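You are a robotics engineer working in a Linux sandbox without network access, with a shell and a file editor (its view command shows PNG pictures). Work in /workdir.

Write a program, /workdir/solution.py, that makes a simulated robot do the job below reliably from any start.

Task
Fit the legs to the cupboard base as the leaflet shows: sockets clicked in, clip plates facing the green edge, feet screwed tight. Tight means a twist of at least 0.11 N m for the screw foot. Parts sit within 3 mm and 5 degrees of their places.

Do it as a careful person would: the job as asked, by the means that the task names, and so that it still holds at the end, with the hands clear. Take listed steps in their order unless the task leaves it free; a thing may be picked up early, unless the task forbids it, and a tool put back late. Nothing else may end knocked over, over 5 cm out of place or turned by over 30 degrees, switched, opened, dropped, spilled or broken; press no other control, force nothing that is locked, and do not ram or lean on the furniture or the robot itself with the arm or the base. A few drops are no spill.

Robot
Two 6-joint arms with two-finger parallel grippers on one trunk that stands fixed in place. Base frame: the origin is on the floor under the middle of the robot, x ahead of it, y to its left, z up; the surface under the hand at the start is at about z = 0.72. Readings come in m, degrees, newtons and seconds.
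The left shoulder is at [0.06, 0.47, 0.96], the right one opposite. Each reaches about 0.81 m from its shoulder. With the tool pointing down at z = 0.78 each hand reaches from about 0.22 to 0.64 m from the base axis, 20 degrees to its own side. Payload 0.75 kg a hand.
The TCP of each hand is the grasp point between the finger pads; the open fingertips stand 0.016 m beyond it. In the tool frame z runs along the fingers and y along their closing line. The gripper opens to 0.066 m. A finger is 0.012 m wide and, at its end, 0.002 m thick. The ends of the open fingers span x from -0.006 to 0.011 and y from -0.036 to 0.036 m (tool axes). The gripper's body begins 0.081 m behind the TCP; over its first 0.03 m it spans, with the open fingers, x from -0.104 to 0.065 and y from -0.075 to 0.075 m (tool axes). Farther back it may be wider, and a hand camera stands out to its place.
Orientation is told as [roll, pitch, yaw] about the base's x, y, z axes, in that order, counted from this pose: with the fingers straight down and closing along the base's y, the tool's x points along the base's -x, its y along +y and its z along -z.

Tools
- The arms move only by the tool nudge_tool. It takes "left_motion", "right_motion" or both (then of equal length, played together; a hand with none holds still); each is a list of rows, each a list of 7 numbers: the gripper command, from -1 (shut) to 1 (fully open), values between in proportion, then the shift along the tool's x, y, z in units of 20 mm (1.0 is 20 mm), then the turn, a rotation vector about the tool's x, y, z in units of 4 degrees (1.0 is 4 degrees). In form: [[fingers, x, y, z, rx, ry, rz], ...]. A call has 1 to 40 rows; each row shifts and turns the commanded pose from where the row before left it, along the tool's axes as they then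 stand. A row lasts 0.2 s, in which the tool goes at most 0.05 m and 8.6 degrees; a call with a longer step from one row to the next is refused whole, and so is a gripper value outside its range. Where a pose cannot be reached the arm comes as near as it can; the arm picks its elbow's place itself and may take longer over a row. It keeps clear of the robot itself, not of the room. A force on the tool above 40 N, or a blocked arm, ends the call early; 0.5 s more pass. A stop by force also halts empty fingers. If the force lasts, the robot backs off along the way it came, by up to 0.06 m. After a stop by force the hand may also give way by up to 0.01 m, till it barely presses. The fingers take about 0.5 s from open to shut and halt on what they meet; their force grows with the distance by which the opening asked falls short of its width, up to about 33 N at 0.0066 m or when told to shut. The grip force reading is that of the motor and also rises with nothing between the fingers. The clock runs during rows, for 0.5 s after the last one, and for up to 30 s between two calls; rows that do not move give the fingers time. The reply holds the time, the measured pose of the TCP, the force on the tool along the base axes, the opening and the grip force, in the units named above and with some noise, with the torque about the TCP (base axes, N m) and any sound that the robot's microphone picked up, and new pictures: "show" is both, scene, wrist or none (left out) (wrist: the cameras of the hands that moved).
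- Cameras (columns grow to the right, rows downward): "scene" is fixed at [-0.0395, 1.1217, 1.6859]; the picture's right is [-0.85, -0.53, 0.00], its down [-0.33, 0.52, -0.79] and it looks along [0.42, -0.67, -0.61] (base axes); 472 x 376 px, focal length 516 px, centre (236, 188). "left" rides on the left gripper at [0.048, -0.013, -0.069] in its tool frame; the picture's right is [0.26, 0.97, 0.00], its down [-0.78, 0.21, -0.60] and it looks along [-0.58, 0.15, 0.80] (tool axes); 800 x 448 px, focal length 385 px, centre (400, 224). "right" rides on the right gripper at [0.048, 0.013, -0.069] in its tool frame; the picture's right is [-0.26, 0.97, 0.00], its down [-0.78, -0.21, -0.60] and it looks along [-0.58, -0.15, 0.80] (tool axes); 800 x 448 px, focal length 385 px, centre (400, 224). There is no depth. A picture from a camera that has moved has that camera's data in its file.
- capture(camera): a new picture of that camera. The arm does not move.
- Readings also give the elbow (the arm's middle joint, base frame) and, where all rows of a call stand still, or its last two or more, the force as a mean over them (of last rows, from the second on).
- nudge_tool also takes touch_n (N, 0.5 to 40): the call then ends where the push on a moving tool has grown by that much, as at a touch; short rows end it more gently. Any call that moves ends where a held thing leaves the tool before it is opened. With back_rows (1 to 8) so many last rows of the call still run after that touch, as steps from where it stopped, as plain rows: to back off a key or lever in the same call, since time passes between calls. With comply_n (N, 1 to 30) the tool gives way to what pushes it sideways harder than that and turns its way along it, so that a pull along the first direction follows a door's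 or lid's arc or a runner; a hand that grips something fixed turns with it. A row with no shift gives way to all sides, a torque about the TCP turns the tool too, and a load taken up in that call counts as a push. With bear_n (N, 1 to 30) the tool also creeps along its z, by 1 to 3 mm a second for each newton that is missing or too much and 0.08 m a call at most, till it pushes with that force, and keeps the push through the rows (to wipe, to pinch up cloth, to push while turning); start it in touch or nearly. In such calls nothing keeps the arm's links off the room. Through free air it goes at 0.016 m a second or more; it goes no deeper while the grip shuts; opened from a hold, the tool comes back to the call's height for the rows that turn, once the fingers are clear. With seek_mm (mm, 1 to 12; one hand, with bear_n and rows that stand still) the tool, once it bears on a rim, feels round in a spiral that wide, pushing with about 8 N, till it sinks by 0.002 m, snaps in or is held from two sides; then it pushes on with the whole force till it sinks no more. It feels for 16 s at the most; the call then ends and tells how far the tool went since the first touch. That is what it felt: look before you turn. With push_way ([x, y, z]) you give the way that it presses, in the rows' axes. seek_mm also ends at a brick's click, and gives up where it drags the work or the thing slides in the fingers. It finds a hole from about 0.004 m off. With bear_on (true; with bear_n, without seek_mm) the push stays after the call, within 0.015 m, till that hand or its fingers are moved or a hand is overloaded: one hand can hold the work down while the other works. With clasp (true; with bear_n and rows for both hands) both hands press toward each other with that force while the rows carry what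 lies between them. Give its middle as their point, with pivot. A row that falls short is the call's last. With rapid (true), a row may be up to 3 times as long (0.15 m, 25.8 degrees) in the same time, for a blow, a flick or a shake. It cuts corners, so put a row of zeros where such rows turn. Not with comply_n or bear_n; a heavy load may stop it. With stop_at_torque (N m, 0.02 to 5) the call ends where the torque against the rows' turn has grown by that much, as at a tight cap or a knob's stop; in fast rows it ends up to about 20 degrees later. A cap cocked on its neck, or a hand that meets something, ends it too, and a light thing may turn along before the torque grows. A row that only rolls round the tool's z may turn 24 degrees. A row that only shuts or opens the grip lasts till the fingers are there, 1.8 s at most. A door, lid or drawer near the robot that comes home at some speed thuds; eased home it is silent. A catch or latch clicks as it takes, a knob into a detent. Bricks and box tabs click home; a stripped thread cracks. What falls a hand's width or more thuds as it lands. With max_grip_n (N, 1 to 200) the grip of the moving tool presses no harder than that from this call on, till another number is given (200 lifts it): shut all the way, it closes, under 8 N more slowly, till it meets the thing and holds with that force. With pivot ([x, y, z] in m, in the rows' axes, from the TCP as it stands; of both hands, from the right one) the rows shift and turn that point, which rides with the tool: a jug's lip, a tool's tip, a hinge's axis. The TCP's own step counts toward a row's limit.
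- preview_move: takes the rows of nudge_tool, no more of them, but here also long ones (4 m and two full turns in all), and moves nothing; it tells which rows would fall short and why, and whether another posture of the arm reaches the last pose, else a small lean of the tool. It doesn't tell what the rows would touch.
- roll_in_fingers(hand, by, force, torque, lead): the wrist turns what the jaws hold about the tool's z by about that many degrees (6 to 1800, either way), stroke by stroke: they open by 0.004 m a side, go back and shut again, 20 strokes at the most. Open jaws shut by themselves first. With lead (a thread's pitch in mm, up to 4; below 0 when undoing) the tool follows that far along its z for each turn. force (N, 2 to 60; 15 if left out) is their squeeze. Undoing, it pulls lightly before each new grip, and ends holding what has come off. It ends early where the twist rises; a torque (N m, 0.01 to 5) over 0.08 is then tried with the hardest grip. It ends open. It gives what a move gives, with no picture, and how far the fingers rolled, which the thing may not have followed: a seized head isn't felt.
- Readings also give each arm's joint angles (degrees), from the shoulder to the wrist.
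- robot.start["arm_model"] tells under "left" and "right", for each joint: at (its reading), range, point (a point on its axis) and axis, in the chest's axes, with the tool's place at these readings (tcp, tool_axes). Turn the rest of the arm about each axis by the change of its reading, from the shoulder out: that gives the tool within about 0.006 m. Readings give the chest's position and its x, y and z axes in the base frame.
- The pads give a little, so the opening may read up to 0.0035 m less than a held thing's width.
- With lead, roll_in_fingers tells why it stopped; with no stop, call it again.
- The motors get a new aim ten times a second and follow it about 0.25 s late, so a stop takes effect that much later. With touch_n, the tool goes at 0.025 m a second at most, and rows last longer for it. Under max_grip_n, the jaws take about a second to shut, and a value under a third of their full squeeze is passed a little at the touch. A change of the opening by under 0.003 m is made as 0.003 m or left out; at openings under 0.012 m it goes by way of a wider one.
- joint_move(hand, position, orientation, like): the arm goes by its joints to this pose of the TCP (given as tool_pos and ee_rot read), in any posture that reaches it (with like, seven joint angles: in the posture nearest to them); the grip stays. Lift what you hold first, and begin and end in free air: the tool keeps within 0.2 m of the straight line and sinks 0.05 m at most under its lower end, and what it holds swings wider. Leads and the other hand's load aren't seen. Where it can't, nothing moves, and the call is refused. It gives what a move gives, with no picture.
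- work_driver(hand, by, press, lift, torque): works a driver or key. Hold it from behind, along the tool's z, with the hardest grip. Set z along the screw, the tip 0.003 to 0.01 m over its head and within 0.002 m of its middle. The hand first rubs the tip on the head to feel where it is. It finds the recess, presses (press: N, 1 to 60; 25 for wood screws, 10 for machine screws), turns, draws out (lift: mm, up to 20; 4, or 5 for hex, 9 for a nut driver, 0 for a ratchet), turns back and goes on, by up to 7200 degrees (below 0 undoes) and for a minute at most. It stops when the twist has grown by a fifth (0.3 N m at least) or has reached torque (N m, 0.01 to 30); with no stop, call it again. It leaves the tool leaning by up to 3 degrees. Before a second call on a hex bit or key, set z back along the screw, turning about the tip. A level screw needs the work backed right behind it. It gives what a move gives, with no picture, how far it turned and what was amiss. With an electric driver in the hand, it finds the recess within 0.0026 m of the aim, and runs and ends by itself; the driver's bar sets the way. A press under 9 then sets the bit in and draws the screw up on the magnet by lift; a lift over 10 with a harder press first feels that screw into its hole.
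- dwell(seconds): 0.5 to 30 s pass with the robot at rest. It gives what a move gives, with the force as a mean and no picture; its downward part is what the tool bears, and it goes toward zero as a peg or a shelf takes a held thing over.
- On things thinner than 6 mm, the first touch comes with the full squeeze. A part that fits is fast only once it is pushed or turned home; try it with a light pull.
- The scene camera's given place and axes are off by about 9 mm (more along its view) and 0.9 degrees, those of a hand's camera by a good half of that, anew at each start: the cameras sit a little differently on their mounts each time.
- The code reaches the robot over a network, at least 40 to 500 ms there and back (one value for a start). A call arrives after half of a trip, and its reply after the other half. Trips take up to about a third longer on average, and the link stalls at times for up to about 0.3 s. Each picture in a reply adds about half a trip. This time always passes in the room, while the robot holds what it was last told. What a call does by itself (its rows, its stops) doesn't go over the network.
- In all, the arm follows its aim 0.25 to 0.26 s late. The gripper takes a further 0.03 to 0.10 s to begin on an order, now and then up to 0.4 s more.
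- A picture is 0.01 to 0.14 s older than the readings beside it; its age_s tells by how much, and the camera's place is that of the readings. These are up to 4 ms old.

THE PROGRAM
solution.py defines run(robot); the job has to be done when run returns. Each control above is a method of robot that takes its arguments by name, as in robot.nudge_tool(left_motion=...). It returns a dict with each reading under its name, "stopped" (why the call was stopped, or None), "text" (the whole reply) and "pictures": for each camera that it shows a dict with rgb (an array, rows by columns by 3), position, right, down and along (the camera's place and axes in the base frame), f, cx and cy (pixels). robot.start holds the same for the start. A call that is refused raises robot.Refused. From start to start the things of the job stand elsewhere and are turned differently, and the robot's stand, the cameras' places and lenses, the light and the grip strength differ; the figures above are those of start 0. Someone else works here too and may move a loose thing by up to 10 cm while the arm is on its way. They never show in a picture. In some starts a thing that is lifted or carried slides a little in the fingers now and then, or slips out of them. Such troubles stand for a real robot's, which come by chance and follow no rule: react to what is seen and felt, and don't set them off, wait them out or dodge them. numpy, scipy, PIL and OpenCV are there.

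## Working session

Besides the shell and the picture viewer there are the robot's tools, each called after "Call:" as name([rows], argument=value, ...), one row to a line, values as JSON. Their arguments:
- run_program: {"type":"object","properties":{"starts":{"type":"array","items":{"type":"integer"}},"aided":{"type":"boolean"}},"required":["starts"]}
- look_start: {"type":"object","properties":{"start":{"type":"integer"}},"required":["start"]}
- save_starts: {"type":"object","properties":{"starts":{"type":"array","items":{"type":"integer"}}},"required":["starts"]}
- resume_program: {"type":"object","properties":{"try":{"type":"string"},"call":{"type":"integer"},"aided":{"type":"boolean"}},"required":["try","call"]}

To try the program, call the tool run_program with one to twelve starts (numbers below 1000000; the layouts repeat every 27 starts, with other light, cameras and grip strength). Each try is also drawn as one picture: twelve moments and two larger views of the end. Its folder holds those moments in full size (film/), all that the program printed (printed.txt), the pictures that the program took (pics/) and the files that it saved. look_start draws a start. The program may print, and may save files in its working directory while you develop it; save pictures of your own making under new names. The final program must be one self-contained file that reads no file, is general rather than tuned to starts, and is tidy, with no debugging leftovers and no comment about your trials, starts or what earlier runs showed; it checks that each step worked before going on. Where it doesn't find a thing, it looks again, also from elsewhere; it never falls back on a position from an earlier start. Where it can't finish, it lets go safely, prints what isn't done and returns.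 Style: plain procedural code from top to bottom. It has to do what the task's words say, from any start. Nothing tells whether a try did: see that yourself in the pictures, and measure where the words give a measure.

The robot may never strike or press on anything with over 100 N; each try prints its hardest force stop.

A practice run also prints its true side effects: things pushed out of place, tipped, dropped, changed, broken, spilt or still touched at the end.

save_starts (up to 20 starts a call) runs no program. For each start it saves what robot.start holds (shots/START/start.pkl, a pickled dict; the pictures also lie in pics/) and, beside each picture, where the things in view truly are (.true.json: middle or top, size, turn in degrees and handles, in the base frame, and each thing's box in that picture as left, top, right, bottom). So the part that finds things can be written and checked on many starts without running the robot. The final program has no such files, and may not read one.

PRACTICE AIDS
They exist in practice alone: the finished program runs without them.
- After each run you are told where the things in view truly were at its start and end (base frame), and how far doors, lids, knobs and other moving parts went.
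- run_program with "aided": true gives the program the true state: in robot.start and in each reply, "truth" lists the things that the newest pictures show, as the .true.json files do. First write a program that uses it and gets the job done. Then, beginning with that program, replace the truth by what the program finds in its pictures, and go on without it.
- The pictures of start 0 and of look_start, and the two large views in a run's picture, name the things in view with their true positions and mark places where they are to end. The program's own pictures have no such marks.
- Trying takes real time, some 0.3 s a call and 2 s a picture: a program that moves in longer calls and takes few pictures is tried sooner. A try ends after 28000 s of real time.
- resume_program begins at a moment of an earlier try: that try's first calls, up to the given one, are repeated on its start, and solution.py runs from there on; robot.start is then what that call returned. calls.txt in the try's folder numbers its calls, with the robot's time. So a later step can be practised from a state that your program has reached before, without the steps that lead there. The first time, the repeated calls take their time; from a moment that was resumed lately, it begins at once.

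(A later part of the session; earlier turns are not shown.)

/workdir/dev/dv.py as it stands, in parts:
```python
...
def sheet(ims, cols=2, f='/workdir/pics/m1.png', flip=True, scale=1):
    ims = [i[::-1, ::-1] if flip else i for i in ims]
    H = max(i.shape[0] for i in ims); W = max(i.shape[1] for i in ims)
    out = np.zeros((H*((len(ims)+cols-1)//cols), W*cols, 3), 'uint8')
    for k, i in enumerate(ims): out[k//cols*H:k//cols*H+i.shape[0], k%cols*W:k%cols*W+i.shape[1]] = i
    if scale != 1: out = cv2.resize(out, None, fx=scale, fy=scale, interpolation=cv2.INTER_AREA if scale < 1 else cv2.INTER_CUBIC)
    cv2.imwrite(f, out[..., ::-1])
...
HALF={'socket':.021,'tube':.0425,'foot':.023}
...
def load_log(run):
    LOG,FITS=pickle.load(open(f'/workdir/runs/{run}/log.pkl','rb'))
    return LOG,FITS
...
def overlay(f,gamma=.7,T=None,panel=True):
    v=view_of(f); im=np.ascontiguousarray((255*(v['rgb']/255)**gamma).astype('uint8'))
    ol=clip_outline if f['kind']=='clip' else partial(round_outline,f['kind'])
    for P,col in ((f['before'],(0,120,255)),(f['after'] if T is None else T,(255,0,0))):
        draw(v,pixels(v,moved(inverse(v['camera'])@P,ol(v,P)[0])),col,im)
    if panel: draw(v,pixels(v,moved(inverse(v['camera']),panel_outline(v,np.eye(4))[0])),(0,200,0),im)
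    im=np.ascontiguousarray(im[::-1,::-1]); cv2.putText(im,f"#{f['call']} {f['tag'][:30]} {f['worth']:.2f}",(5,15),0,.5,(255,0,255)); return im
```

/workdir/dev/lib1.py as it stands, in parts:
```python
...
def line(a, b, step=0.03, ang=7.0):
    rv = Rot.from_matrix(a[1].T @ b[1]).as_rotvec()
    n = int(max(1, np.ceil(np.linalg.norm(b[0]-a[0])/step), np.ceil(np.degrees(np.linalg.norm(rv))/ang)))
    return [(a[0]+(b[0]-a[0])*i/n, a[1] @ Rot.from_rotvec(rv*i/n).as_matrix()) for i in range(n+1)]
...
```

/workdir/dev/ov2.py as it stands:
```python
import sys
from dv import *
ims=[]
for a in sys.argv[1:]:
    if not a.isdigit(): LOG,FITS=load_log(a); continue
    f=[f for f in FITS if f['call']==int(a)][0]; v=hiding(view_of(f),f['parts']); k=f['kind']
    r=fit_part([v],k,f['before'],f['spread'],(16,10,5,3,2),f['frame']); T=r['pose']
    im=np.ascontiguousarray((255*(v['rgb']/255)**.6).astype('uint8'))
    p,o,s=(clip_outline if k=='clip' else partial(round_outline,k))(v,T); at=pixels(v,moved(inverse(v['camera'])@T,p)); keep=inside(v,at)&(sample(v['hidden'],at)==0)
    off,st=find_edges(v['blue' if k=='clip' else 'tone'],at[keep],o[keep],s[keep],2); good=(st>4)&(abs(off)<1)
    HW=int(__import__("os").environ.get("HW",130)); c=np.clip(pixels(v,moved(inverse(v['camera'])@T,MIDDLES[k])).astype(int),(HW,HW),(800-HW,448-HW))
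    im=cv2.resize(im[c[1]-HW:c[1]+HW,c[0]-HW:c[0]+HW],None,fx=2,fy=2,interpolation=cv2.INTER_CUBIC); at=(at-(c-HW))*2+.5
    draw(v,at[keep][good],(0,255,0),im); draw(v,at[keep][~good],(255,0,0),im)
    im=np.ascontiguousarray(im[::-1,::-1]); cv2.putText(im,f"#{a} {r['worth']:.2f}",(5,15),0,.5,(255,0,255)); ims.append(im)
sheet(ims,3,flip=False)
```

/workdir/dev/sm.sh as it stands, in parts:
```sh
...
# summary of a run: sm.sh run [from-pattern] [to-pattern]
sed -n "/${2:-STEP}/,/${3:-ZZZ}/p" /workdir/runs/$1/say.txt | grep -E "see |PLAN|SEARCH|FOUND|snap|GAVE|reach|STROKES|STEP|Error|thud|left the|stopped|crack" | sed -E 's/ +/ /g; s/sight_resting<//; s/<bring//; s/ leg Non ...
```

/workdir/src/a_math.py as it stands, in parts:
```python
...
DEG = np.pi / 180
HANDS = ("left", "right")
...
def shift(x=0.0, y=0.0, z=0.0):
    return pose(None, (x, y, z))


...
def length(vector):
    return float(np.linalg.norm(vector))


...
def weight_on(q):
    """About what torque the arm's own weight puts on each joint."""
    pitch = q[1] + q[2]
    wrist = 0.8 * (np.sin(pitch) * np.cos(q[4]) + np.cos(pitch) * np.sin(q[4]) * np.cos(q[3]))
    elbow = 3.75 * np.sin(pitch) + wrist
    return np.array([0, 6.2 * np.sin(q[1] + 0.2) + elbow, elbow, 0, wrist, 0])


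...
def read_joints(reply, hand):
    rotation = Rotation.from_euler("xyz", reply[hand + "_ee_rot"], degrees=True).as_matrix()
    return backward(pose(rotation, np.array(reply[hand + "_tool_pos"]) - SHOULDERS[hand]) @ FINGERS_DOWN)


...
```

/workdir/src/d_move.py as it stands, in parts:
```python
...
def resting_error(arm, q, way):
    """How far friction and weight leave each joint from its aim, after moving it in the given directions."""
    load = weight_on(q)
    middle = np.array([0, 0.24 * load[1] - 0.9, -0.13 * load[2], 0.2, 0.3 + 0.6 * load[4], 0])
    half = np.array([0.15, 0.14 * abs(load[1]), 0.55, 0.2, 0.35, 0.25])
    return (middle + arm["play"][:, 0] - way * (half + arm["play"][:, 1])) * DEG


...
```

```bash
cd /workdir; for s in 0 2 3 5 18; do echo == $s; sed -n '/STEP socket 0/,/STEP tube 0/p' runs/019_start$s/say.txt | awk '/^STEP/{printf "\n%s:", $0} /^PLAN/{printf " P"} /press_home/{n++; last=$0} /snap/{sub(/.*q \[/,"q[",$0); sub(/w[0-9].*/,"",$0); gsub(/ +/," ",$0); printf " snap after %d presses %s", n, $0; n=0}'; echo; done
```

```text
== 0

STEP socket 0: P snap after 17 presses q[-38 69 38 -5 30 11] F [ 6 -5 9] 
STEP socket 1: P P snap after 4 presses q[-25 61 43 0 59 9] F [-9 4 27] 
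STEP socket 2: P snap after 3 presses q[-50 58 48 2 69 3] F [ 0 1 22] 
STEP socket 3: P snap after 3 presses q[-36 32 98 0 39 9] F [12 -8 21] 
STEP tube 0:
== 2

STEP socket 0: P P snap after 2 presses q[36 64 43 -7 38 10] F [ 8 5 18] 
STEP socket 1: P snap after 3 presses q[-34 57 60 5 22 -5] F [ 0 1 20] 
STEP socket 2: P snap after 3 presses q[-55 61 48 -2 43 9] F [-5 7 22] 
STEP socket 3: P snap after 2 presses q[-44 50 65 2 66 -4] F [ 4 -4 16] 
STEP tube 0:
== 3

STEP socket 0: P P snap after 4 presses q[31 63 42 1 48 0] F [-6 -5 26] 
STEP socket 1: P snap after 8 presses q[-35 67 40 -6 34 10] F [-12 8 20] 
STEP socket 2: P snap after 5 presses q[-58 65 45 10 32 -15] F [-4 7 25] 
STEP socket 3: P snap after 3 presses q[-47 62 39 -1 83 3] F [ 6 -7 23] 
STEP tube 0:
== 5

STEP socket 0: P P snap after 5 presses q[27 61 46 0 54 9] F [-3 -2 27] 
STEP socket 1: P P snap after 3 presses q[ 41 68 43 -28 19 38] F [-6 -5 14] 
STEP socket 2: P P snap after 5 presses q[36 33 97 3 38 -2] F [10 7 26] 
STEP socket 3: P snap after 5 presses q[-53 61 44 6 66 0] F [-6 7 26] 
STEP tube 0:
== 18

STEP socket 0: P P snap after 3 presses q[-36 64 50 -14 16 12] F [-9 5 26] 
STEP socket 1: P snap after 5 presses q[-25 60 47 -1 56 -7] F [-4 2 26] 
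STEP socket 2: P snap after 3 presses q[-48 58 48 -3 70 1] F [ 2 -5 19] 
STEP socket 3: P snap after 4 presses q[-34 37 90 -3 53 5] F [ 4 -3 24] 
STEP tube 0:
```

```bash
cd /workdir; sed -n '/STEP socket 2/,/STEP socket 3/p' runs/019_start4/say.txt | sed -E 's/ +/ /g; s/sight_resting<//; s/<bring//' | grep -vE "look_again|park" | cut -c1-150 | head -48
```

```text
STEP socket 2
 state 188
PLAN socket [-96. -88.] cpu 1.7 left cost 4.6 tilt 20 from [ 25.8 204.2 760.7] relay [-215. 0.]
#190 travel<take_hold l t391 n19 [ 19.3 225.8 818.5] q [-28 53 52 -20 67 62] F [-11 5 2] w59.8 
 see take_hold socket leg None ok worth 0.98 216/220 moved [ 0.5 -0.4 -0.1 0.1 -0.3 0.6] lean 0.1 TRUE [ 25 205 761] tilt 0 yaw -90.0 err [ 1.3 -1.2 -
#191 take_hold l t392 n3 [ 21.4 219.6 793.3] q [-28 56 51 -19 64 60] F [-9 6 1] w59.8 
#192 settle<take_hold l t393 n2 [ 22.5 215.7 797.7] q [-28 56 51 -20 64 61] F [ 3 -2 -3] w59.8 
#193 settle<take_hold l t394 n2 [ 22.4 218.6 797.9] q [-28 56 50 -19 65 60] F [ 7 -4 -3] w59.8 
#194 settle<take_hold l t395 n2 [ 23. 215.6 799.6] q [-28 56 51 -20 64 61] F [ 6 -5 -2] w59.8 
#195 settle<take_hold l t396 n1 [ 23.2 218.1 799.7] q [-28 56 51 -19 64 61] F [ 7 -5 -3] w59.8 
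#196 ease<draw_back<take_hold l t397 n2 [ 21.7 219.5 795.7] q [-28 56 51 -19 64 60] F [ 7 -4 0] w59.8 
#197 set_fingers<draw_back<take_hold l t398 n1 [ 21.4 218.9 796. ] q [-28 56 51 -19 64 61] F [ 3 -2 0] w59.8 
#198 draw_back<take_hold l t400 n9 [ 15.9 242. 844.1] q [-27 49 55 -18 69 61] F [ 8 -5 -2] w59.8 
PLAN socket [-96. -88.] cpu 1.7 left cost 4.8 tilt 35 from [110.5 204.3 761.1] relay [-90. 0.]
#201 travel<take_hold l t409 n8 [ 77.7 222.7 814.2] q [-31 49 66 2 31 -8] F [-8 3 2] w59.8 
 see take_hold socket leg None ok worth 0.93 174/187 moved [ 0.9 -0.7 -0.4 0.1 0. 0.5] lean 0.2 TRUE [110 205 761] tilt 0 yaw -90.0 err [ 1.5 -1.4 -0.
#202 take_hold l t411 n4 [ 89.7 215.9 792. ] q [-31 54 60 3 33 -8] F [-9 6 1] w59.8 
#203 settle<take_hold l t412 n2 [ 91.4 214.2 796.9] q [-31 54 59 3 34 -9] F [ 2 -1 -4] w59.8 
#204 take_hold l t414 n6 [107.2 205.7 764.5] q [-31 63 49 3 36 -8] F [-12 6 2] w59.8 
#205 ease<draw_back<take_hold l t415 n1 [106.3 206.5 762.1] q [-31 63 49 3 35 -8] F [ 7 -5 2] w59.5 
#206 set_fingers<draw_back<take_hold l t415 n1 [106.3 206.5 762.1] q [-31 63 49 3 35 -8] F [ 8 -6 3] w59.5 
#207 draw_back<take_hold l t418 n9 [ 72.8 224.9 802.7] q [-31 50 67 3 31 -9] F [10 -6 -3] w59.8 
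PLAN socket [-96. -88.] cpu 1.8 left cost 6.2 tilt 15 from [ 26.1 204.4 760.8] relay [-215. 0.]
#210 travel<take_hold l t428 n10 [ 12.8 218.4 822.4] q [-33 50 57 -7 61 19] F [ 2 -1 3] w59.8 
 see take_hold socket leg None ok worth 0.97 224/230 moved [ 0.1 0.1 0.1 -0.1 -0.1 0.7] lean 0.1 TRUE [ 25 205 761] tilt 0 yaw -90.0 err [ 1.2 -0.5 -0
#211 take_hold l t429 n3 [ 17.3 214.3 799.3] q [-33 53 56 -6 59 17] F [-9 6 2] w59.8 
#212 settle<take_hold l t430 n2 [ 16.9 213.1 801. ] q [-33 53 56 -6 59 18] F [ 4 -2 -3] w59.8 
#213 settle<take_hold l t431 n1 [ 17.1 213. 801.5] q [-33 53 56 -6 59 18] F [-1 1 -3] w59.8 
#214 settle<take_hold l t432 n1 [ 20.7 210.6 810. ] q [-33 53 54 -6 60 18] F [ 7 -5 -2] w59.8 
#215 take_hold l t434 n8 [ 25.5 205.9 769.6] q [-33 58 52 -6 57 18] F [-10 7 2] w59.8 
#216 settle<take_hold l t435 n1 [ 24.3 205.7 769.7] q [-33 58 51 -7 57 18] F [-11 6 1] w59.8 
#217 settle<take_hold l t436 n1 [ 24.1 204.8 770.6] q [-33 58 51 -6 57 18] F [-1 1 -4] w59.8 
#218 set_fingers<take_hold l t437 n1 [ 25.9 203.5 775.5] q [-33 58 51 -6 58 18] F [1 0 0] w38.1 
#219 carry_to<lift l t439 n3 [ 27.6 203. 785.8] q [-33 57 50 -6 59 17] F [ 7 -4 -3] w38.1 low [ 27.2 203.3 750.2] 
#220 carry_to<lift l t440 n3 [ 25.3 206. 790.6] q [-33 56 50 -6 60 18] F [12 -7 -3] w38.1 low [ 24.6 206.6 755. ] 
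#221 carry_to<lift l t441 n2 [ 27.1 204.9 804.3] q [-33 55 50 -6 61 17] F [ 0 0 -4] w38.1 low [ 26.7 205.2 768.7] 
#222 travel<hover_over<set_down l t445 n16 [-215.9 0.6 782.7] q [-65 56 52 0 58 -6] F [ 1 -3 2] w38.1 low [-216.1 1.1 747. ] 
 see sight_held<hover_over<set_down socket leg None ok worth 0.92 266/290 moved [ 0.2 -0.6 2.4 -0.1 -0.4 0.1] lean 0.4 TRUE [-216 0 770] tilt 0 yaw -1
#223 carry_to<set_down l t446 n4 [-214.9 -1.6 756.3] q [-64 60 51 -1 55 -6] F [-6 11 1] w38.1 low [-214.8 -1.6 722.9] 
#224 carry_to<set_down l t447 n2 [-214.7 -1.5 753.2] q [-64 60 51 0 54 -6] F [ 2 -5 14] w38.1 low [-214.5 -1.7 719.8] 
#225 ease<draw_back<let_go l t448 n2 [-215.2 -1.9 753.3] q [-64 60 52 -1 54 -6] F [ 2 -5 -1] w38.1 low [-215.1 -2.1 719.9] 
#226 set_fingers<draw_back<let_go l t450 n1 [-215.2 -1.8 753.1] q [-64 60 52 -1 54 -6] F [ 3 -5 1] w60.1 
#227 draw_back<let_go<set_down l t452 n9 [-223.9 14.7 806.6] q [-64 50 59 -1 56 -6] F [ 5 -10 -3] w60.1 
 see let_go<set_down socket leg None ok worth 0.97 231/239 moved [-0.1 0.1 -0.4 0.7 0. -0.2] lean 0.0 TRUE [-216 -2 741] tilt 0 yaw -102.0 err [ 0.8 0
PLAN socket [-96. -88.] cpu 0.3 right cost -1.0 tilt 0 from [-215.2 -1.8 740.6] relay None
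#229 travel<take_hold r t463 n19 [-217.7 -8.8 805.3] q [54 34 90 1 60 -1] F [-4 -6 1] w59.8 
 see take_hold socket leg None ok worth 0.98 250/256 moved [ 0.1 0.3 -0.1 0.5 -0.3 -1.9] lean 0.6 TRUE [-216 -2 741] tilt 0 yaw -102.0 err [ 0.8 0.5 -
#230 take_hold r t464 n3 [-219.3 -9.7 779.5] q [54 36 91 1 56 1] F [0 2 2] w59.8 
```

```bash
cd /workdir/dev; cat > t50.py <<'E'
from dv import *
for s in (0,2,3,4,5,18):
    LOG,_=load_log(f'019_start{s}')
    for h in HANDS:
        rows=[]; prev=None
        for i,l in enumerate(LOG):
            q=read_joints(l,h)
            if l['hand']==h and prev is not None and l.get('aim') is not None and not l['stopped'] and (l['tag'].startswith(('take_hold','settle<take','settle<put','settle<set','draw_back','travel'))):
                rows.append((q,prev,l['aim'],l['tag'].startswith(('travel','draw')),l['n'],i))
            prev=q
        out=f'{s} {h[0]} '
        for j in (0,1,2,3,4):
            R=[(weight_on(q)[j],np.sign(q[j]-p[j]),(q[j]-a[j])/DEG) for q,p,a,tr,n,i in rows if not tr and abs(q[j]-p[j])>.15*DEG]
            R=np.array(R)
            A=np.c_[np.ones(len(R)),-R[:,1]]
            dummy={'play':np.zeros((6,2))}
            base=np.array([resting_error(dummy,q,np.sign(q-p))[j]/DEG for q,p,a,tr,n,i in rows if not tr and abs(q[j]-p[j])>.15*DEG])
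            y=R[:,2]-base
            x=least_squares(lambda x:A@x-y,[0,0],loss='soft_l1',f_scale=.15).x; r=A@x-y
            out+=f'| j{j} n{len(R)} {x[0]:+.2f} {x[1]:+.2f} sd {np.median(abs(r))*1.48:.2f} '
            if j==1:
                A2=np.c_[A,R[:,0]-8.5]; x=least_squares(lambda x:A2@x-y,[0,0,0],loss='soft_l1',f_scale=.15).x; out+=f'(slope {x[2]:+.2f} {np.median(abs(A2@x-y))*1.48:.2f}) '
        print(out)
E
python t50.py
```

```text
0 l | j0 n12 +0.05 +0.04 sd 0.07 | j1 n43 +0.38 +0.14 sd 0.23 (slope -0.01 0.24) | j2 n57 +0.81 -0.08 sd 0.43 | j3 n40 -0.13 -0.13 sd 0.14 | j4 n54 -0.32 -0.25 sd 0.30 
0 r | j0 n11 -0.03 -0.03 sd 0.05 | j1 n28 -0.17 +0.13 sd 0.35 (slope +0.54 0.28) | j2 n41 -0.11 -0.12 sd 0.54 | j3 n30 +0.49 +0.13 sd 0.37 | j4 n39 -0.03 -0.22 sd 0.40 
2 l | j0 n25 +0.05 -0.03 sd 0.11 | j1 n52 -0.05 +0.20 sd 0.31 (slope +0.13 0.31) | j2 n62 -0.14 -0.15 sd 0.63 | j3 n49 -0.38 +0.04 sd 0.35 | j4 n62 +0.38 -0.38 sd 0.48 
2 r | j0 n14 +0.04 +0.02 sd 0.09 | j1 n29 -0.16 +0.38 sd 0.59 (slope +0.10 0.54) | j2 n31 +0.61 -0.24 sd 0.24 | j3 n23 -0.10 -0.01 sd 0.26 | j4 n30 -0.34 -0.15 sd 0.22 
3 l | j0 n21 +0.01 +0.02 sd 0.07 | j1 n48 -0.01 +0.16 sd 0.31 (slope +0.05 0.34) | j2 n57 -0.03 -0.06 sd 0.68 | j3 n50 -0.51 -0.03 sd 0.43 | j4 n55 +0.06 -0.08 sd 0.48 
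3 r | j0 n14 +0.00 -0.03 sd 0.08 | j1 n38 -0.24 -0.00 sd 0.57 (slope -0.00 0.57) | j2 n56 +0.44 -0.12 sd 0.51 | j3 n45 +0.06 -0.08 sd 0.47 | j4 n53 -0.28 -0.21 sd 0.35 
4 l | j0 n24 +0.03 -0.04 sd 0.08 | j1 n43 +0.30 +0.17 sd 0.40 (slope -0.06 0.41) | j2 n52 +0.69 -0.15 sd 0.61 | j3 n55 -0.30 -0.22 sd 0.44 | j4 n60 -0.37 -0.11 sd 0.37 
4 r | j0 n29 +0.01 -0.02 sd 0.09 | j1 n65 +0.31 +0.06 sd 0.35 (slope +0.09 0.38) | j2 n73 +0.62 -0.17 sd 0.24 | j3 n62 -0.13 -0.10 sd 0.31 | j4 n79 -0.29 -0.18 sd 0.30 
5 l | j0 n10 -0.05 -0.02 sd 0.04 | j1 n21 -0.56 +0.09 sd 0.18 (slope -0.06 0.15) | j2 n25 +0.61 -0.06 sd 0.18 | j3 n22 -0.54 +0.06 sd 0.36 | j4 n25 -0.37 -0.01 sd 0.30 
5 r | j0 n23 -0.02 -0.07 sd 0.10 | j1 n36 -0.10 +0.13 sd 0.32 (slope +0.09 0.31) | j2 n38 -0.04 -0.10 sd 0.59 | j3 n40 +0.04 -0.03 sd 0.62 | j4 n45 -0.19 -0.17 sd 0.34 
18 l | j0 n46 +0.04 -0.02 sd 0.13 | j1 n58 -0.22 +0.14 sd 0.51 (slope +0.10 0.36) | j2 n68 +0.52 -0.10 sd 0.51 | j3 n54 -0.02 -0.00 sd 0.34 | j4 n73 -0.06 -0.08 sd 0.33 
18 r | j0 n11 +0.02 +0.06 sd 0.13 | j1 n21 -1.14 -0.19 sd 0.18 (slope +0.01 0.19) | j2 n25 +0.95 -0.32 sd 0.56 | j3 n25 -0.03 +0.08 sd 0.47 | j4 n21 -0.66 -0.23 sd 0.32 
```

```bash
cd /workdir/dev; cat > t51.py <<'E'
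from dv import *
ims=[]
for s,h in ((3,'left'),(4,'left'),(2,'left'),(3,'right')):
    LOG,_=load_log(f'019_start{s}')
    im=np.full((330,1200,3),255,'uint8'); prev=None; k=0
    for i,l in enumerate(LOG):
        q=read_joints(l,h)
        if l['hand']==h and prev is not None and l.get('aim') is not None:
            k+=1; x=10+k*2
            if l['stopped']: cv2.line(im,(x,0),(x,330),(255,0,255))
            if l['tag']=='restate': cv2.line(im,(x,0),(x,12),(0,160,0))
            if l['tag'].startswith('press_home'): cv2.line(im,(x,0),(x,12),(255,120,0))
            if (l['tag'].startswith(('take_hold','settle<take','settle<put','settle<set','draw_back','travel','settle<stroke'))):
              for n,j in enumerate((1,2,4)):
                if abs(q[j]-prev[j])>.15*DEG:
                    y=((q-l['aim'])-resting_error({'play':np.zeros((6,2))},q,np.sign(q-prev)))[j]/DEG
                    cv2.circle(im,(x,int(60+n*105-y*30)),2,((255,0,0) if q[j]>prev[j] else (0,0,255)) if not l['tag'].startswith(('travel')) else (170,170,170),-1)
        prev=q
    for n in range(3): cv2.line(im,(0,60+n*105),(1200,60+n*105),(0,0,0))
    ims.append(im)
sheet(ims,1,flip=False)
E
python t51.py
```

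```text
(no output)
```

View /workdir/pics/m1.png

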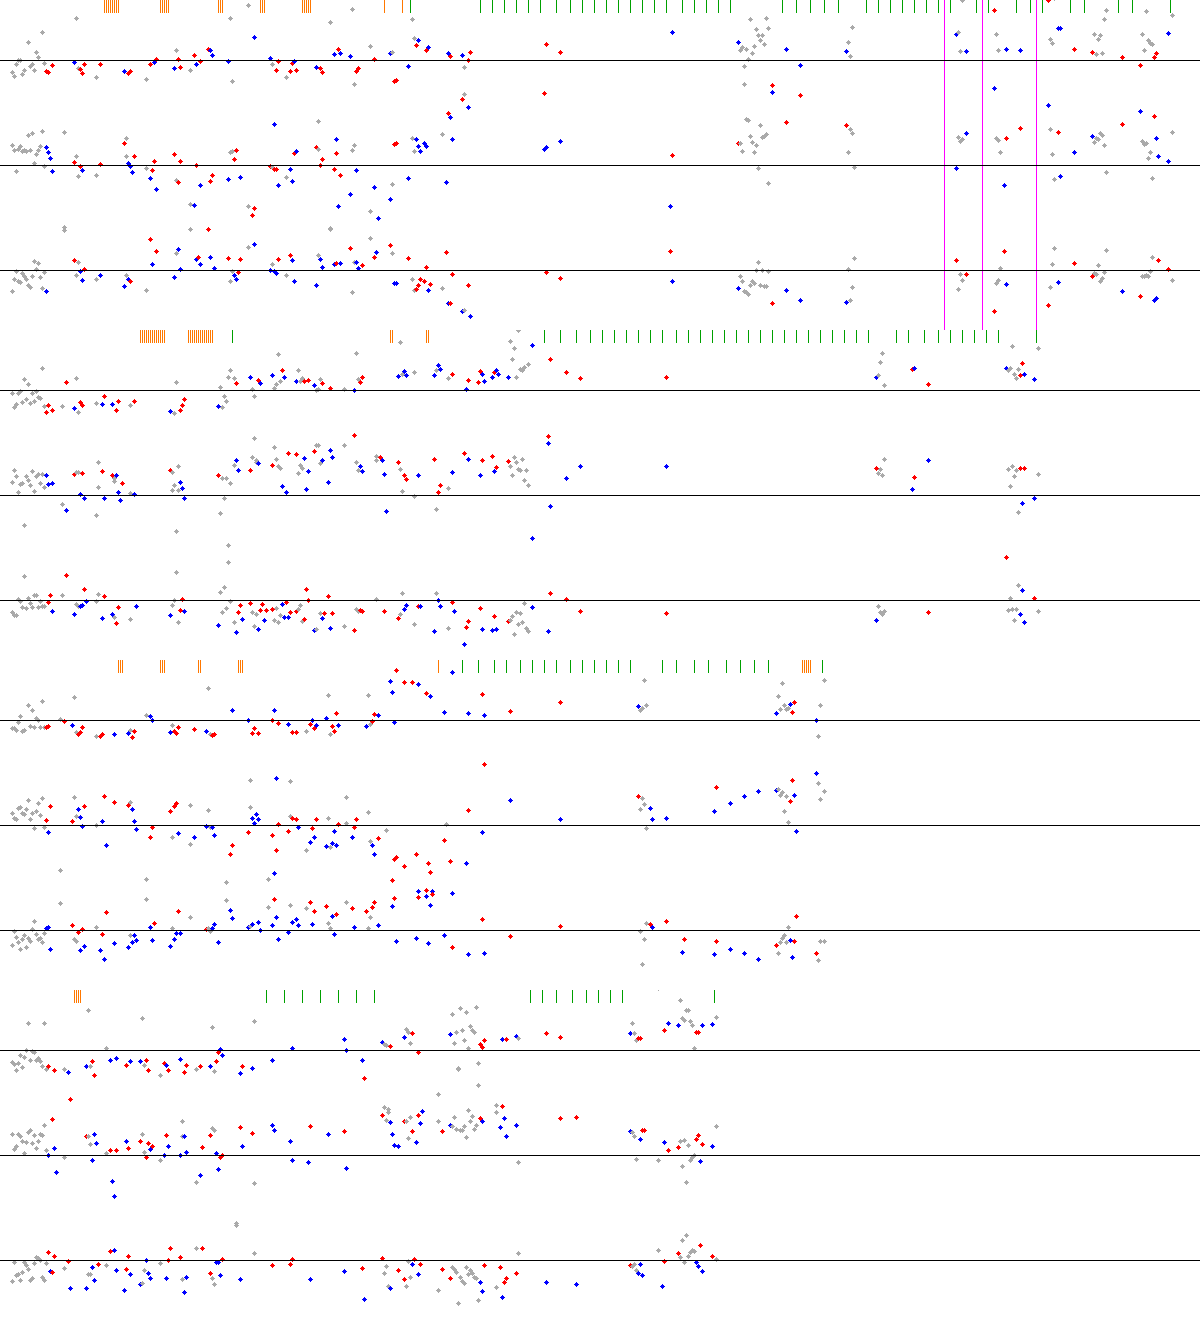

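```bash
cd /workdir/dev; cat > t52.py <<'E'
from dv import *
rows=[]
runs=sys.argv[1:] or [f'019_start{s}' for s in (0,2,3,4,18)]
for s in runs:
    LOG,_=load_log(s)
    for h in HANDS:
        prev=None; since=None
        for i,l in enumerate(LOG):
            q=read_joints(l,h)
            if l['hand']==h:
                if l['tag']=='restate': since=0
                elif since is not None:
                    since+=1
                    if l['stopped'] or l['tag'].startswith('press_home') or (l['tag'].startswith('stroke') and l['n']>0 and l[h+'_grip_width']<.06): since=None
                    elif l.get('aim') is not None and since<25 and l['tag'].startswith(('take_hold','settle<take','settle<put','settle<set','draw_back','travel','settle<stroke','stroke')):
                        rows.append((s+h,q,prev,l['aim'],l['tag'].startswith(('travel','stroke'))))
            prev=q
for fast in (0,1):
  for j in range(6):
    R=[(s,weight_on(q)[j],np.sign(q[j]-p[j]),(q[j]-a[j])/DEG) for s,q,p,a,tr in rows if tr==fast and abs(q[j]-p[j])>(.15 if not fast else 3)*DEG]
    S=np.array([r[0] for r in R]); R=np.array([r[1:] for r in R])
    A=np.c_[np.ones(len(R)),R[:,0],-R[:,1],-R[:,1]*abs(R[:,0])]
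    x=least_squares(lambda x:np.r_[A@x-R[:,2],x*.03],np.zeros(4),loss='soft_l1',f_scale=.15).x; r=R[:,2]-A@x
    print('fast' if fast else 'slow',j,len(R),'mid %.2f + %.3f L half %.2f + %.3f L'%tuple(x),'L',np.percentile(R[:,0],[5,50,95]).round(1),'sd %.2f'%(np.median(abs(r))*1.48),np.array([np.median(r[S==s]) for s in sorted(set(S))]).round(1))
E
python t52.py
```

```text
slow 0 100 mid 0.01 + 0.000 L half 0.14 + 0.000 L L [0. 0. 0.] sd 0.08 [ 0.  0. -0.  0.  0.  0.  0. -0.]
slow 1 230 mid -0.04 + 0.191 L half 1.01 + 0.026 L L [ 7.4  9.5 10.2] sd 0.30 [-0.   0.1  0.   0.1 -0.   0.   0.  -0. ]
slow 2 280 mid -0.01 + 0.100 L half 1.38 + -0.318 L L [2.9 3.8 4.2] sd 0.50 [ 0.1 -0.2 -0.  -0.   0.1 -0.  -0.3  0. ]
slow 3 195 mid -0.09 + 0.000 L half 0.09 + 0.000 L L [0. 0. 0.] sd 0.25 [ 0.2 -0.1 -0.  -0.   0.   0.   0.1 -0. ]
slow 4 273 mid -0.01 + 0.212 L half 0.16 + -0.222 L L [-0.1  0.1  0.6] sd 0.34 [-0.2  0.1 -0.1  0.  -0.1  0.   0.   0. ]
slow 5 254 mid 0.00 + 0.000 L half 0.06 + 0.000 L L [0. 0. 0.] sd 0.26 [-0.1  0.1 -0.  -0.1  0.   0.1 -0.1  0. ]
fast 0 365 mid -0.01 + -0.000 L half 0.17 + 0.000 L L [0. 0. 0.] sd 0.08 [ 0.  -0.   0.   0.1  0.   0.  -0.   0. ]
fast 1 173 mid 0.33 + 0.137 L half 0.46 + 0.082 L L [1.8 7.4 9.7] sd 0.24 [ 0.  -0.1  0.   0.2  0.1 -0.1 -0.  -0.1]
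fast 2 198 mid -0.28 + 0.161 L half 0.51 + -0.045 L L [3.3 3.7 4.1] sd 0.41 [-0.  -0.1  0.2 -0.2 -0.1  0.2  0.1  0. ]
fast 3 345 mid 0.02 + 0.000 L half 0.17 + 0.000 L L [0. 0. 0.] sd 0.19 [ 0.  -0.   0.   0.1 -0.1 -0.   0.   0. ]
fast 4 174 mid -0.01 + 0.172 L half 0.22 + -0.609 L L [-0.   0.1  0.4] sd 0.30 [-0.  -0.  -0.1 -0.   0.   0.   0.1  0.1]
fast 5 430 mid -0.06 + 0.000 L half 0.17 + 0.000 L L [0. 0. 0.] sd 0.28 [ 0.1 -0.  -0.  -0.1  0.1 -0.  -0.1  0. ]
```

```bash
cd /workdir; sed -n '/^#326 /,/^#350 /p' runs/019_start2/say.txt | sed -E 's/ +/ /g; s/sight_resting<//; s/<screw_in//' | cut -c1-175; sed -n '/STEP foot 0/,/STEP foot 1/p' runs/019_start2/say.txt | grep -E "STROKE " | cut -c1-100 | tail -12
```

```text
#326 settle<stroke r t671 n2 [ 97.1 -89.2 858.6] q [ 24 66 31 45 60 -69] F [-2 -1 -3] w66.0 
#327 settle<stroke r t673 n2 [ 97.3 -88.5 860.2] q [ 24 66 30 45 60 -69] F [-4 -1 -4] w66.0 
#328 set_fingers<stroke r t674 n1 [ 97.1 -87.5 864.1] q [ 24 66 30 45 60 -69] F [ 0 -1 0] w47.4 
#329 stroke r t679 n19 [ 96.6 -87.7 861.6] q [ 45 65 30 -47 60 71] F [-7 -9 17] w47.4 
#330 ease<stroke r t681 n4 [ 97.4 -86.9 861.7] q [ 45 66 30 -47 60 70] F [1 3 9] w47.4 
#331 set_fingers<stroke r t683 n1 [ 98. -86.6 861.6] q [ 45 66 30 -47 59 70] F [2 2 0] w66.0 
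#332 restate t684 moved [-0. -0. 0.9 0.6 -0.4 0.7] 
#333 stroke r t689 n19 [ 96.7 -90. 851.3] q [ 24 67 30 44 60 -69] F [-14 -6 0] w66.0 
 STROKE 8 True foot z850 y101 t0 tube z803 y73 t0 rel 28.0
 see screw_in foot leg 0 ok worth 0.74 104/137 moved [-1. -1.1 -0.8 0.7 -0.5 0.5] lean 0.4 TRUE [ 96 -88 850] tilt 0 yaw 101.0 err [ 0. 0.7 -0.7]
#334 stroke r t690 n3 [ 93.6 -90.7 849.5] q [ 24 66 31 45 60 -70] F [-1 -1 -3] w66.0 
#335 settle<stroke r t692 n3 [ 98.9 -88.4 867.3] q [ 24 66 29 45 61 -69] F [-2 -1 -2] w66.0 
#336 settle<stroke r t693 n1 [ 95. -90.1 853.6] q [ 24 66 31 45 60 -70] F [16 6 -2] w66.0 
#337 set_fingers<stroke r t695 n1 [ 94.1 -89.9 852. ] q [ 24 66 31 45 60 -70] F [10 4 1] w44.4 
#338 stroke r t700 n20 [ 84.1 -81.7 840.6] q [ 45 66 31 -42 60 73] F [ -9 -10 11] w37.3 
#339 ease<stroke r t701 n6 [ 64.6 -86.8 777.6] q [ 46 71 32 -40 61 73] F [-1 -2 1] w0.0 stopped in row 1 (right hand): the held thing left the tool; the commanded pose is now 
#340 set_fingers<stroke r t702 n1 [ 65.1 -87.2 778.1] q [ 46 71 32 -40 61 73] F [ 3 2 -2] w66.0 
#341 restate t703 moved [ 0. -0.1 0.2 0.4 0.1 -0.3] 
 STROKE 21 False foot z849 y12 t0 tube z803 y71 t0 rel 301.0
#342 ease<draw_back r t704 n1 [ 62.1 -87.4 771.7] q [ 46 71 33 -40 60 73] F [ 5 7 -2] w66.0 
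#343 set_fingers<draw_back r t705 n1 [ 62. -87.5 771.3] q [ 46 70 33 -40 60 73] F [0 0 0] w66.0 
#344 draw_back r t708 n9 [ 24.3 -79.6 809.2] q [ 49 60 47 -41 60 77] F [10 10 -3] w66.0 
#345 travel<look<look_again r t712 n18 [ 25.8 -177.5 939.2] q [ 30 48 36 4 87 -33] F [ 0 0 -4] w66.0 
#346 travel<look<look_again r t715 n11 [-25. -71.4 927.1] q [ 46 53 31 -11 85 42] F [-3 -4 0] w66.0 
 see look_again<find_again foot leg 0 ok worth 0.92 115/125 moved [ 0.3 -1.1 0.3 0.6 0.1 -1.8] lean 0.2 TRUE [ 96 -88 849] tilt 0 yaw 12.0 err [ 0.3 -0.3 0.6]
STROKES 0 right tilt 50 span 90
#347 travel r t720 n18 [ 93.8 -90.3 885.1] q [ 24 64 29 43 63 -66] F [ 0 -1 2] w66.0 
 see screw_in foot leg 0 ok worth 0.78 73/94 moved [-0.7 0.3 -1. -0.2 -0.4 0.4] lean 0.4 TRUE [ 96 -88 849] tilt 0 yaw 12.0 err [-0.4 -0. -0.4]
#348 stroke r t722 n3 [ 93.9 -90.4 854.1] q [ 24 66 31 45 60 -69] F [-1 0 2] w66.0 
#349 settle<stroke r t723 n2 [ 95.2 -89.7 858.1] q [ 24 65 31 45 60 -70] F [ 4 1 -3] w66.0 
#350 settle<stroke r t724 n2 [ 95.4 -88.2 862.2] q [ 24 65 32 45 59 -70] F [11 5 -3] w66.0 
  STROKE 8 True foot z851 y-84 t0 tube z803 y78 t0 rel 198.0
  STROKE 8 True foot z851 y-172 t0 tube z803 y76 t0 rel 112.0
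  STROKE 8 True foot z850 y101 t0 tube z803 y73 t0 rel 28.0
  STROKE 21 False foot z849 y12 t0 tube z803 y71 t0 rel 301.0
  STROKE 21 True foot z849 y-77 t0 tube z803 y72 t0 rel 211.0
  STROKE 21 True foot z848 y-166 t0 tube z803 y71 t0 rel 123.0
  STROKE 21 True foot z847 y105 t0 tube z803 y69 t0 rel 36.0
  STROKE 21 True foot z846 y15 t0 tube z803 y66 t0 rel 309.0
  STROKE 21 True foot z846 y-75 t0 tube z803 y65 t0 rel 220.0
  STROKE 21 True foot z845 y-163 t0 tube z803 y13 t0 rel 184.0
  STROKE 21 True foot z845 y108 t0 tube z803 y-76 t0 rel 184.0
  STROKE 21 True foot z845 y19 t0 tube z803 y-164 t0 rel 183.0
```

```bash
cd /workdir/dev; python - <<'E'
from dv import *
LOG,FITS=load_log('019_start4')
print([(f['call'],round(f['worth'],2)) for f in FITS if f['kind']=='foot' and f['leg']==0])
LOG,FITS=load_log('019_start3')
print([(f['call'],round(f['worth'],2)) for f in FITS if f['kind']=='foot' and f['leg'] in (0,1)])
E
```

```text
[(516, np.float64(0.93)), (517, np.float64(0.74)), (524, np.float64(-0.09)), (533, np.float64(-0.08)), (540, np.float64(-0.06)), (549, np.float64(-0.04)), (555, np.float64(0.77)), (563, np.float64(-0.02)), (572, np.float64(-0.02)), (580, np.float64(0.06)), (587, np.float64(0.02)), (593, np.float64(0.83)), (602, np.float64(0.5)), (610, np.float64(0.86)), (619, np.float64(0.89)), (627, np.float64(0.47)), (635, np.float64(0.8))]
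[(323, np.float64(0.9)), (324, np.float64(0.85)), (331, np.float64(0.73)), (340, np.float64(0.52)), (349, np.float64(0.81)), (358, np.float64(0.54)), (367, np.float64(0.83)), (376, np.float64(0.69)), (385, np.float64(0.63)), (448, np.float64(0.78)), (449, np.float64(0.6)), (458, np.float64(0.65)), (464, np.float64(0.64)), (470, np.float64(0.58)), (476, np.float64(0.63)), (482, np.float64(0.65)), (488, np.float64(0.63)), (496, np.float64(0.71)), (503, np.float64(0.63)), (509, np.float64(0.7)), (515, np.float64(0.69)), (521, np.float64(0.69)), (527, np.float64(0.66)), (533, np.float64(0.75)), (539, np.float64(0.64)), (545, np.float64(0.74)), (551, np.float64(0.82)), (559, np.float64(0.68)), (565, np.float64(0.85)), (571, np.float64(0.7)), (577, np.float64(0.81)), (583, np.float64(0.85)), (613, np.float64(0.52)), (621, np.float64(0.63)), (628, np.float64(0.63)), (635, np.float64(0.44)), (642, np.float64(0.41)), (649, np.float64(0.68))]
```

```bash
cd /workdir/dev; HW=200 python ov2.py 019_start4 524 602 019_start3 340 358 635 642; python - <<'E'
import cv2
im=cv2.imread('/workdir/pics/m1.png'); cv2.imwrite('/workdir/pics/m1.png',cv2.resize(im,None,fx=.6,fy=.6,interpolation=cv2.INTER_AREA))
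E
```

```text
(no output)
```

View /workdir/pics/m1.png

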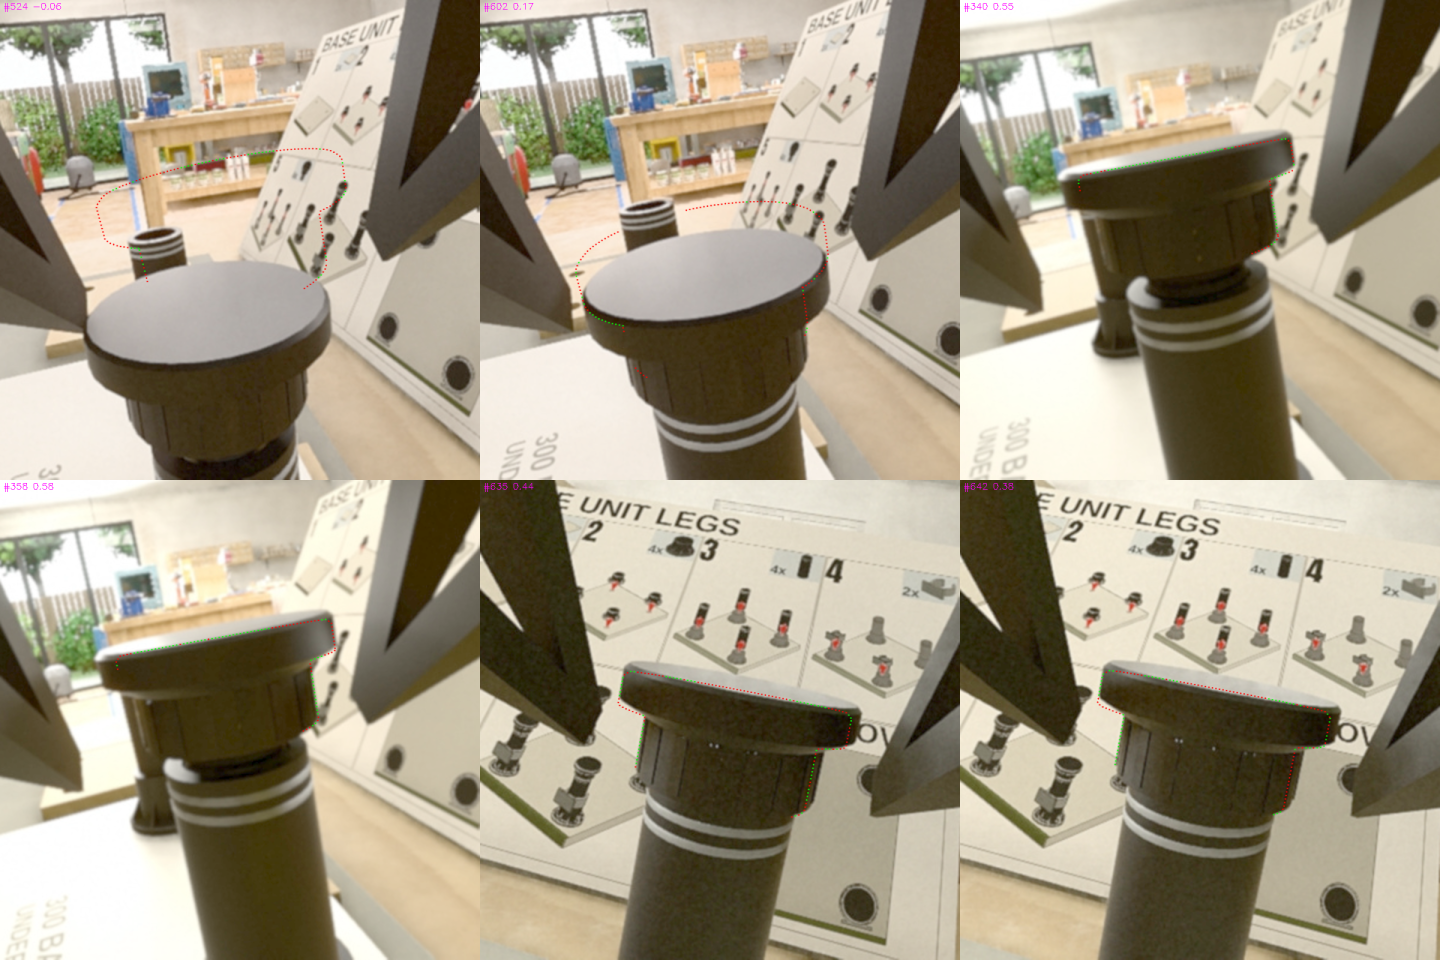

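```bash
cd /workdir; sed -n '/^#516 /,/^#534 /p' runs/019_start4/say.txt | sed -E 's/ +/ /g; s/sight_resting<//; s/<screw_in//' | cut -c1-165; cd dev; cat > t53.py <<'E'
from dv import *
ims=[]
LOG,FITS=load_log(sys.argv[1])
for a in sys.argv[2:]:
    f=[f for f in FITS if f['call']==int(a)][0]
    t=min([t for t in f['truth'] if t[0]==f['kind']],key=lambda t:length(t[1]-f['before'][:3,3]))
    ims.append(overlay(f,T=shift(*(t[1]-(0,0,HALF[f['kind']])))))
sheet(ims,flip=False)
E
python t53.py 019_start4 517 524 602 610
```

```text
#516 draw_back<let_go<put_on_leg r t971 n7 [ 76.8 -99. 929.6] q [26 41 55 3 60 -5] F [12 6 0] w66.0 
 see let_go<put_on_leg foot leg 0 ok worth 0.93 100/108 moved [ 0.6 -0.3 0.3 0.1 0.3 -1.3] lean 0.1 TRUE [ 96 -87 855] tilt 0 yaw -73.0 err [ 1.3 -0.4 -0.7]
STROKES 0 right tilt 40 span 120
#517 travel r t975 n15 [ 94.9 -89.2 903.9] q [ 15 65 20 39 85 -72] F [1 1 2] w66.0 
 see screw_in foot leg 0 ok worth 0.74 85/110 moved [ 1.1 1.2 2.2 -0.6 0.6 1.7] lean 0.8 TRUE [ 96 -87 855] tilt 0 yaw -73.0 err [2.4 0.8 1.4]
#518 stroke r t976 n4 [ 97.5 -87. 874.7] q [ 15 67 20 39 82 -74] F [3 0 3] w66.0 
#519 set_fingers<stroke r t978 n1 [ 98.1 -84.1 874.1] q [ 16 70 15 39 85 -72] F [ 3 -1 7] w48.4 
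#520 stroke r t984 n25 [ 92.8 -89.1 856.8] q [ 37 68 22 -36 82 72] F [-11 -11 8] w48.4 
#521 ease<stroke r t985 n3 [ 96.4 -84.7 871.8] q [ 37 67 21 -36 82 73] F [10 8 6] w48.4 
#522 set_fingers<stroke r t986 n1 [ 94.4 -83.9 869.9] q [ 37 68 19 -35 83 72] F [-2 -2 2] w65.4 
#523 restate t987 moved [-0. -0. 0.1 -0. 0. -0. ] 
#524 stroke r t992 n25 [ 96.7 -88.5 863.5] q [ 15 68 20 39 82 -73] F [4 1 1] w65.4 
 STROKE 8 True foot z854 y167 t1 tube z804 y-14 t1 rel 181.0
 see screw_in foot leg 0 FAILED worth -0.09 43/163 moved [-1.4 -2.4 4.4 1.3 -0.7 0.2] lean 0.8 TRUE [ 97 -87 854] tilt 1 yaw 167.0 err [ 0. -1.6 6.8]
#525 stroke r t994 n2 [ 99. -87.9 877.8] q [ 15 67 20 39 82 -74] F [ 5 2 -3] w65.4 
#526 settle<stroke r t994 n1 [ 98.3 -87.4 879.2] q [ 15 66 21 39 82 -74] F [10 2 -2] w65.4 
#527 settle<stroke r t995 n1 [ 95.5 -86.7 873.3] q [ 16 66 23 39 81 -74] F [3 1 2] w65.4 
#528 set_fingers<stroke r t997 n1 [ 95.8 -86.4 873. ] q [ 15 66 22 39 82 -74] F [-4 0 3] w48.0 
#529 stroke r t1002 n25 [ 92.3 -90.9 856.7] q [ 37 68 22 -36 83 74] F [ -8 -10 9] w48.0 
#530 ease<stroke r t1004 n3 [ 95.9 -86.8 870.9] q [ 37 67 21 -36 82 75] F [11 8 7] w48.0 
#531 set_fingers<stroke r t1005 n1 [ 91.9 -88.2 861.8] q [ 37 67 22 -35 82 75] F [5 4 1] w66.0 
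#532 restate t1006 moved [ 0. 0.2 -0.4 -0.1 0.1 -0.1] 
#533 stroke r t1012 n25 [ 96.6 -89. 860.2] q [ 15 68 20 39 82 -74] F [6 2 0] w66.0 
 STROKE 8 True foot z852 y46 t0 tube z803 y-22 t0 rel 68.0
 see screw_in foot leg 0 FAILED worth -0.08 41/160 moved [-0.9 -2.7 2.1 1.5 -0.5 -0.7] lean 1.0 TRUE [ 95 -88 852] tilt 0 yaw 46.0 err [ 2.5 -0.9 6.5]
#534 stroke r t1013 n2 [ 98. -88.2 878.1] q [ 15 66 22 39 82 -74] F [10 1 -2] w66.0 
```

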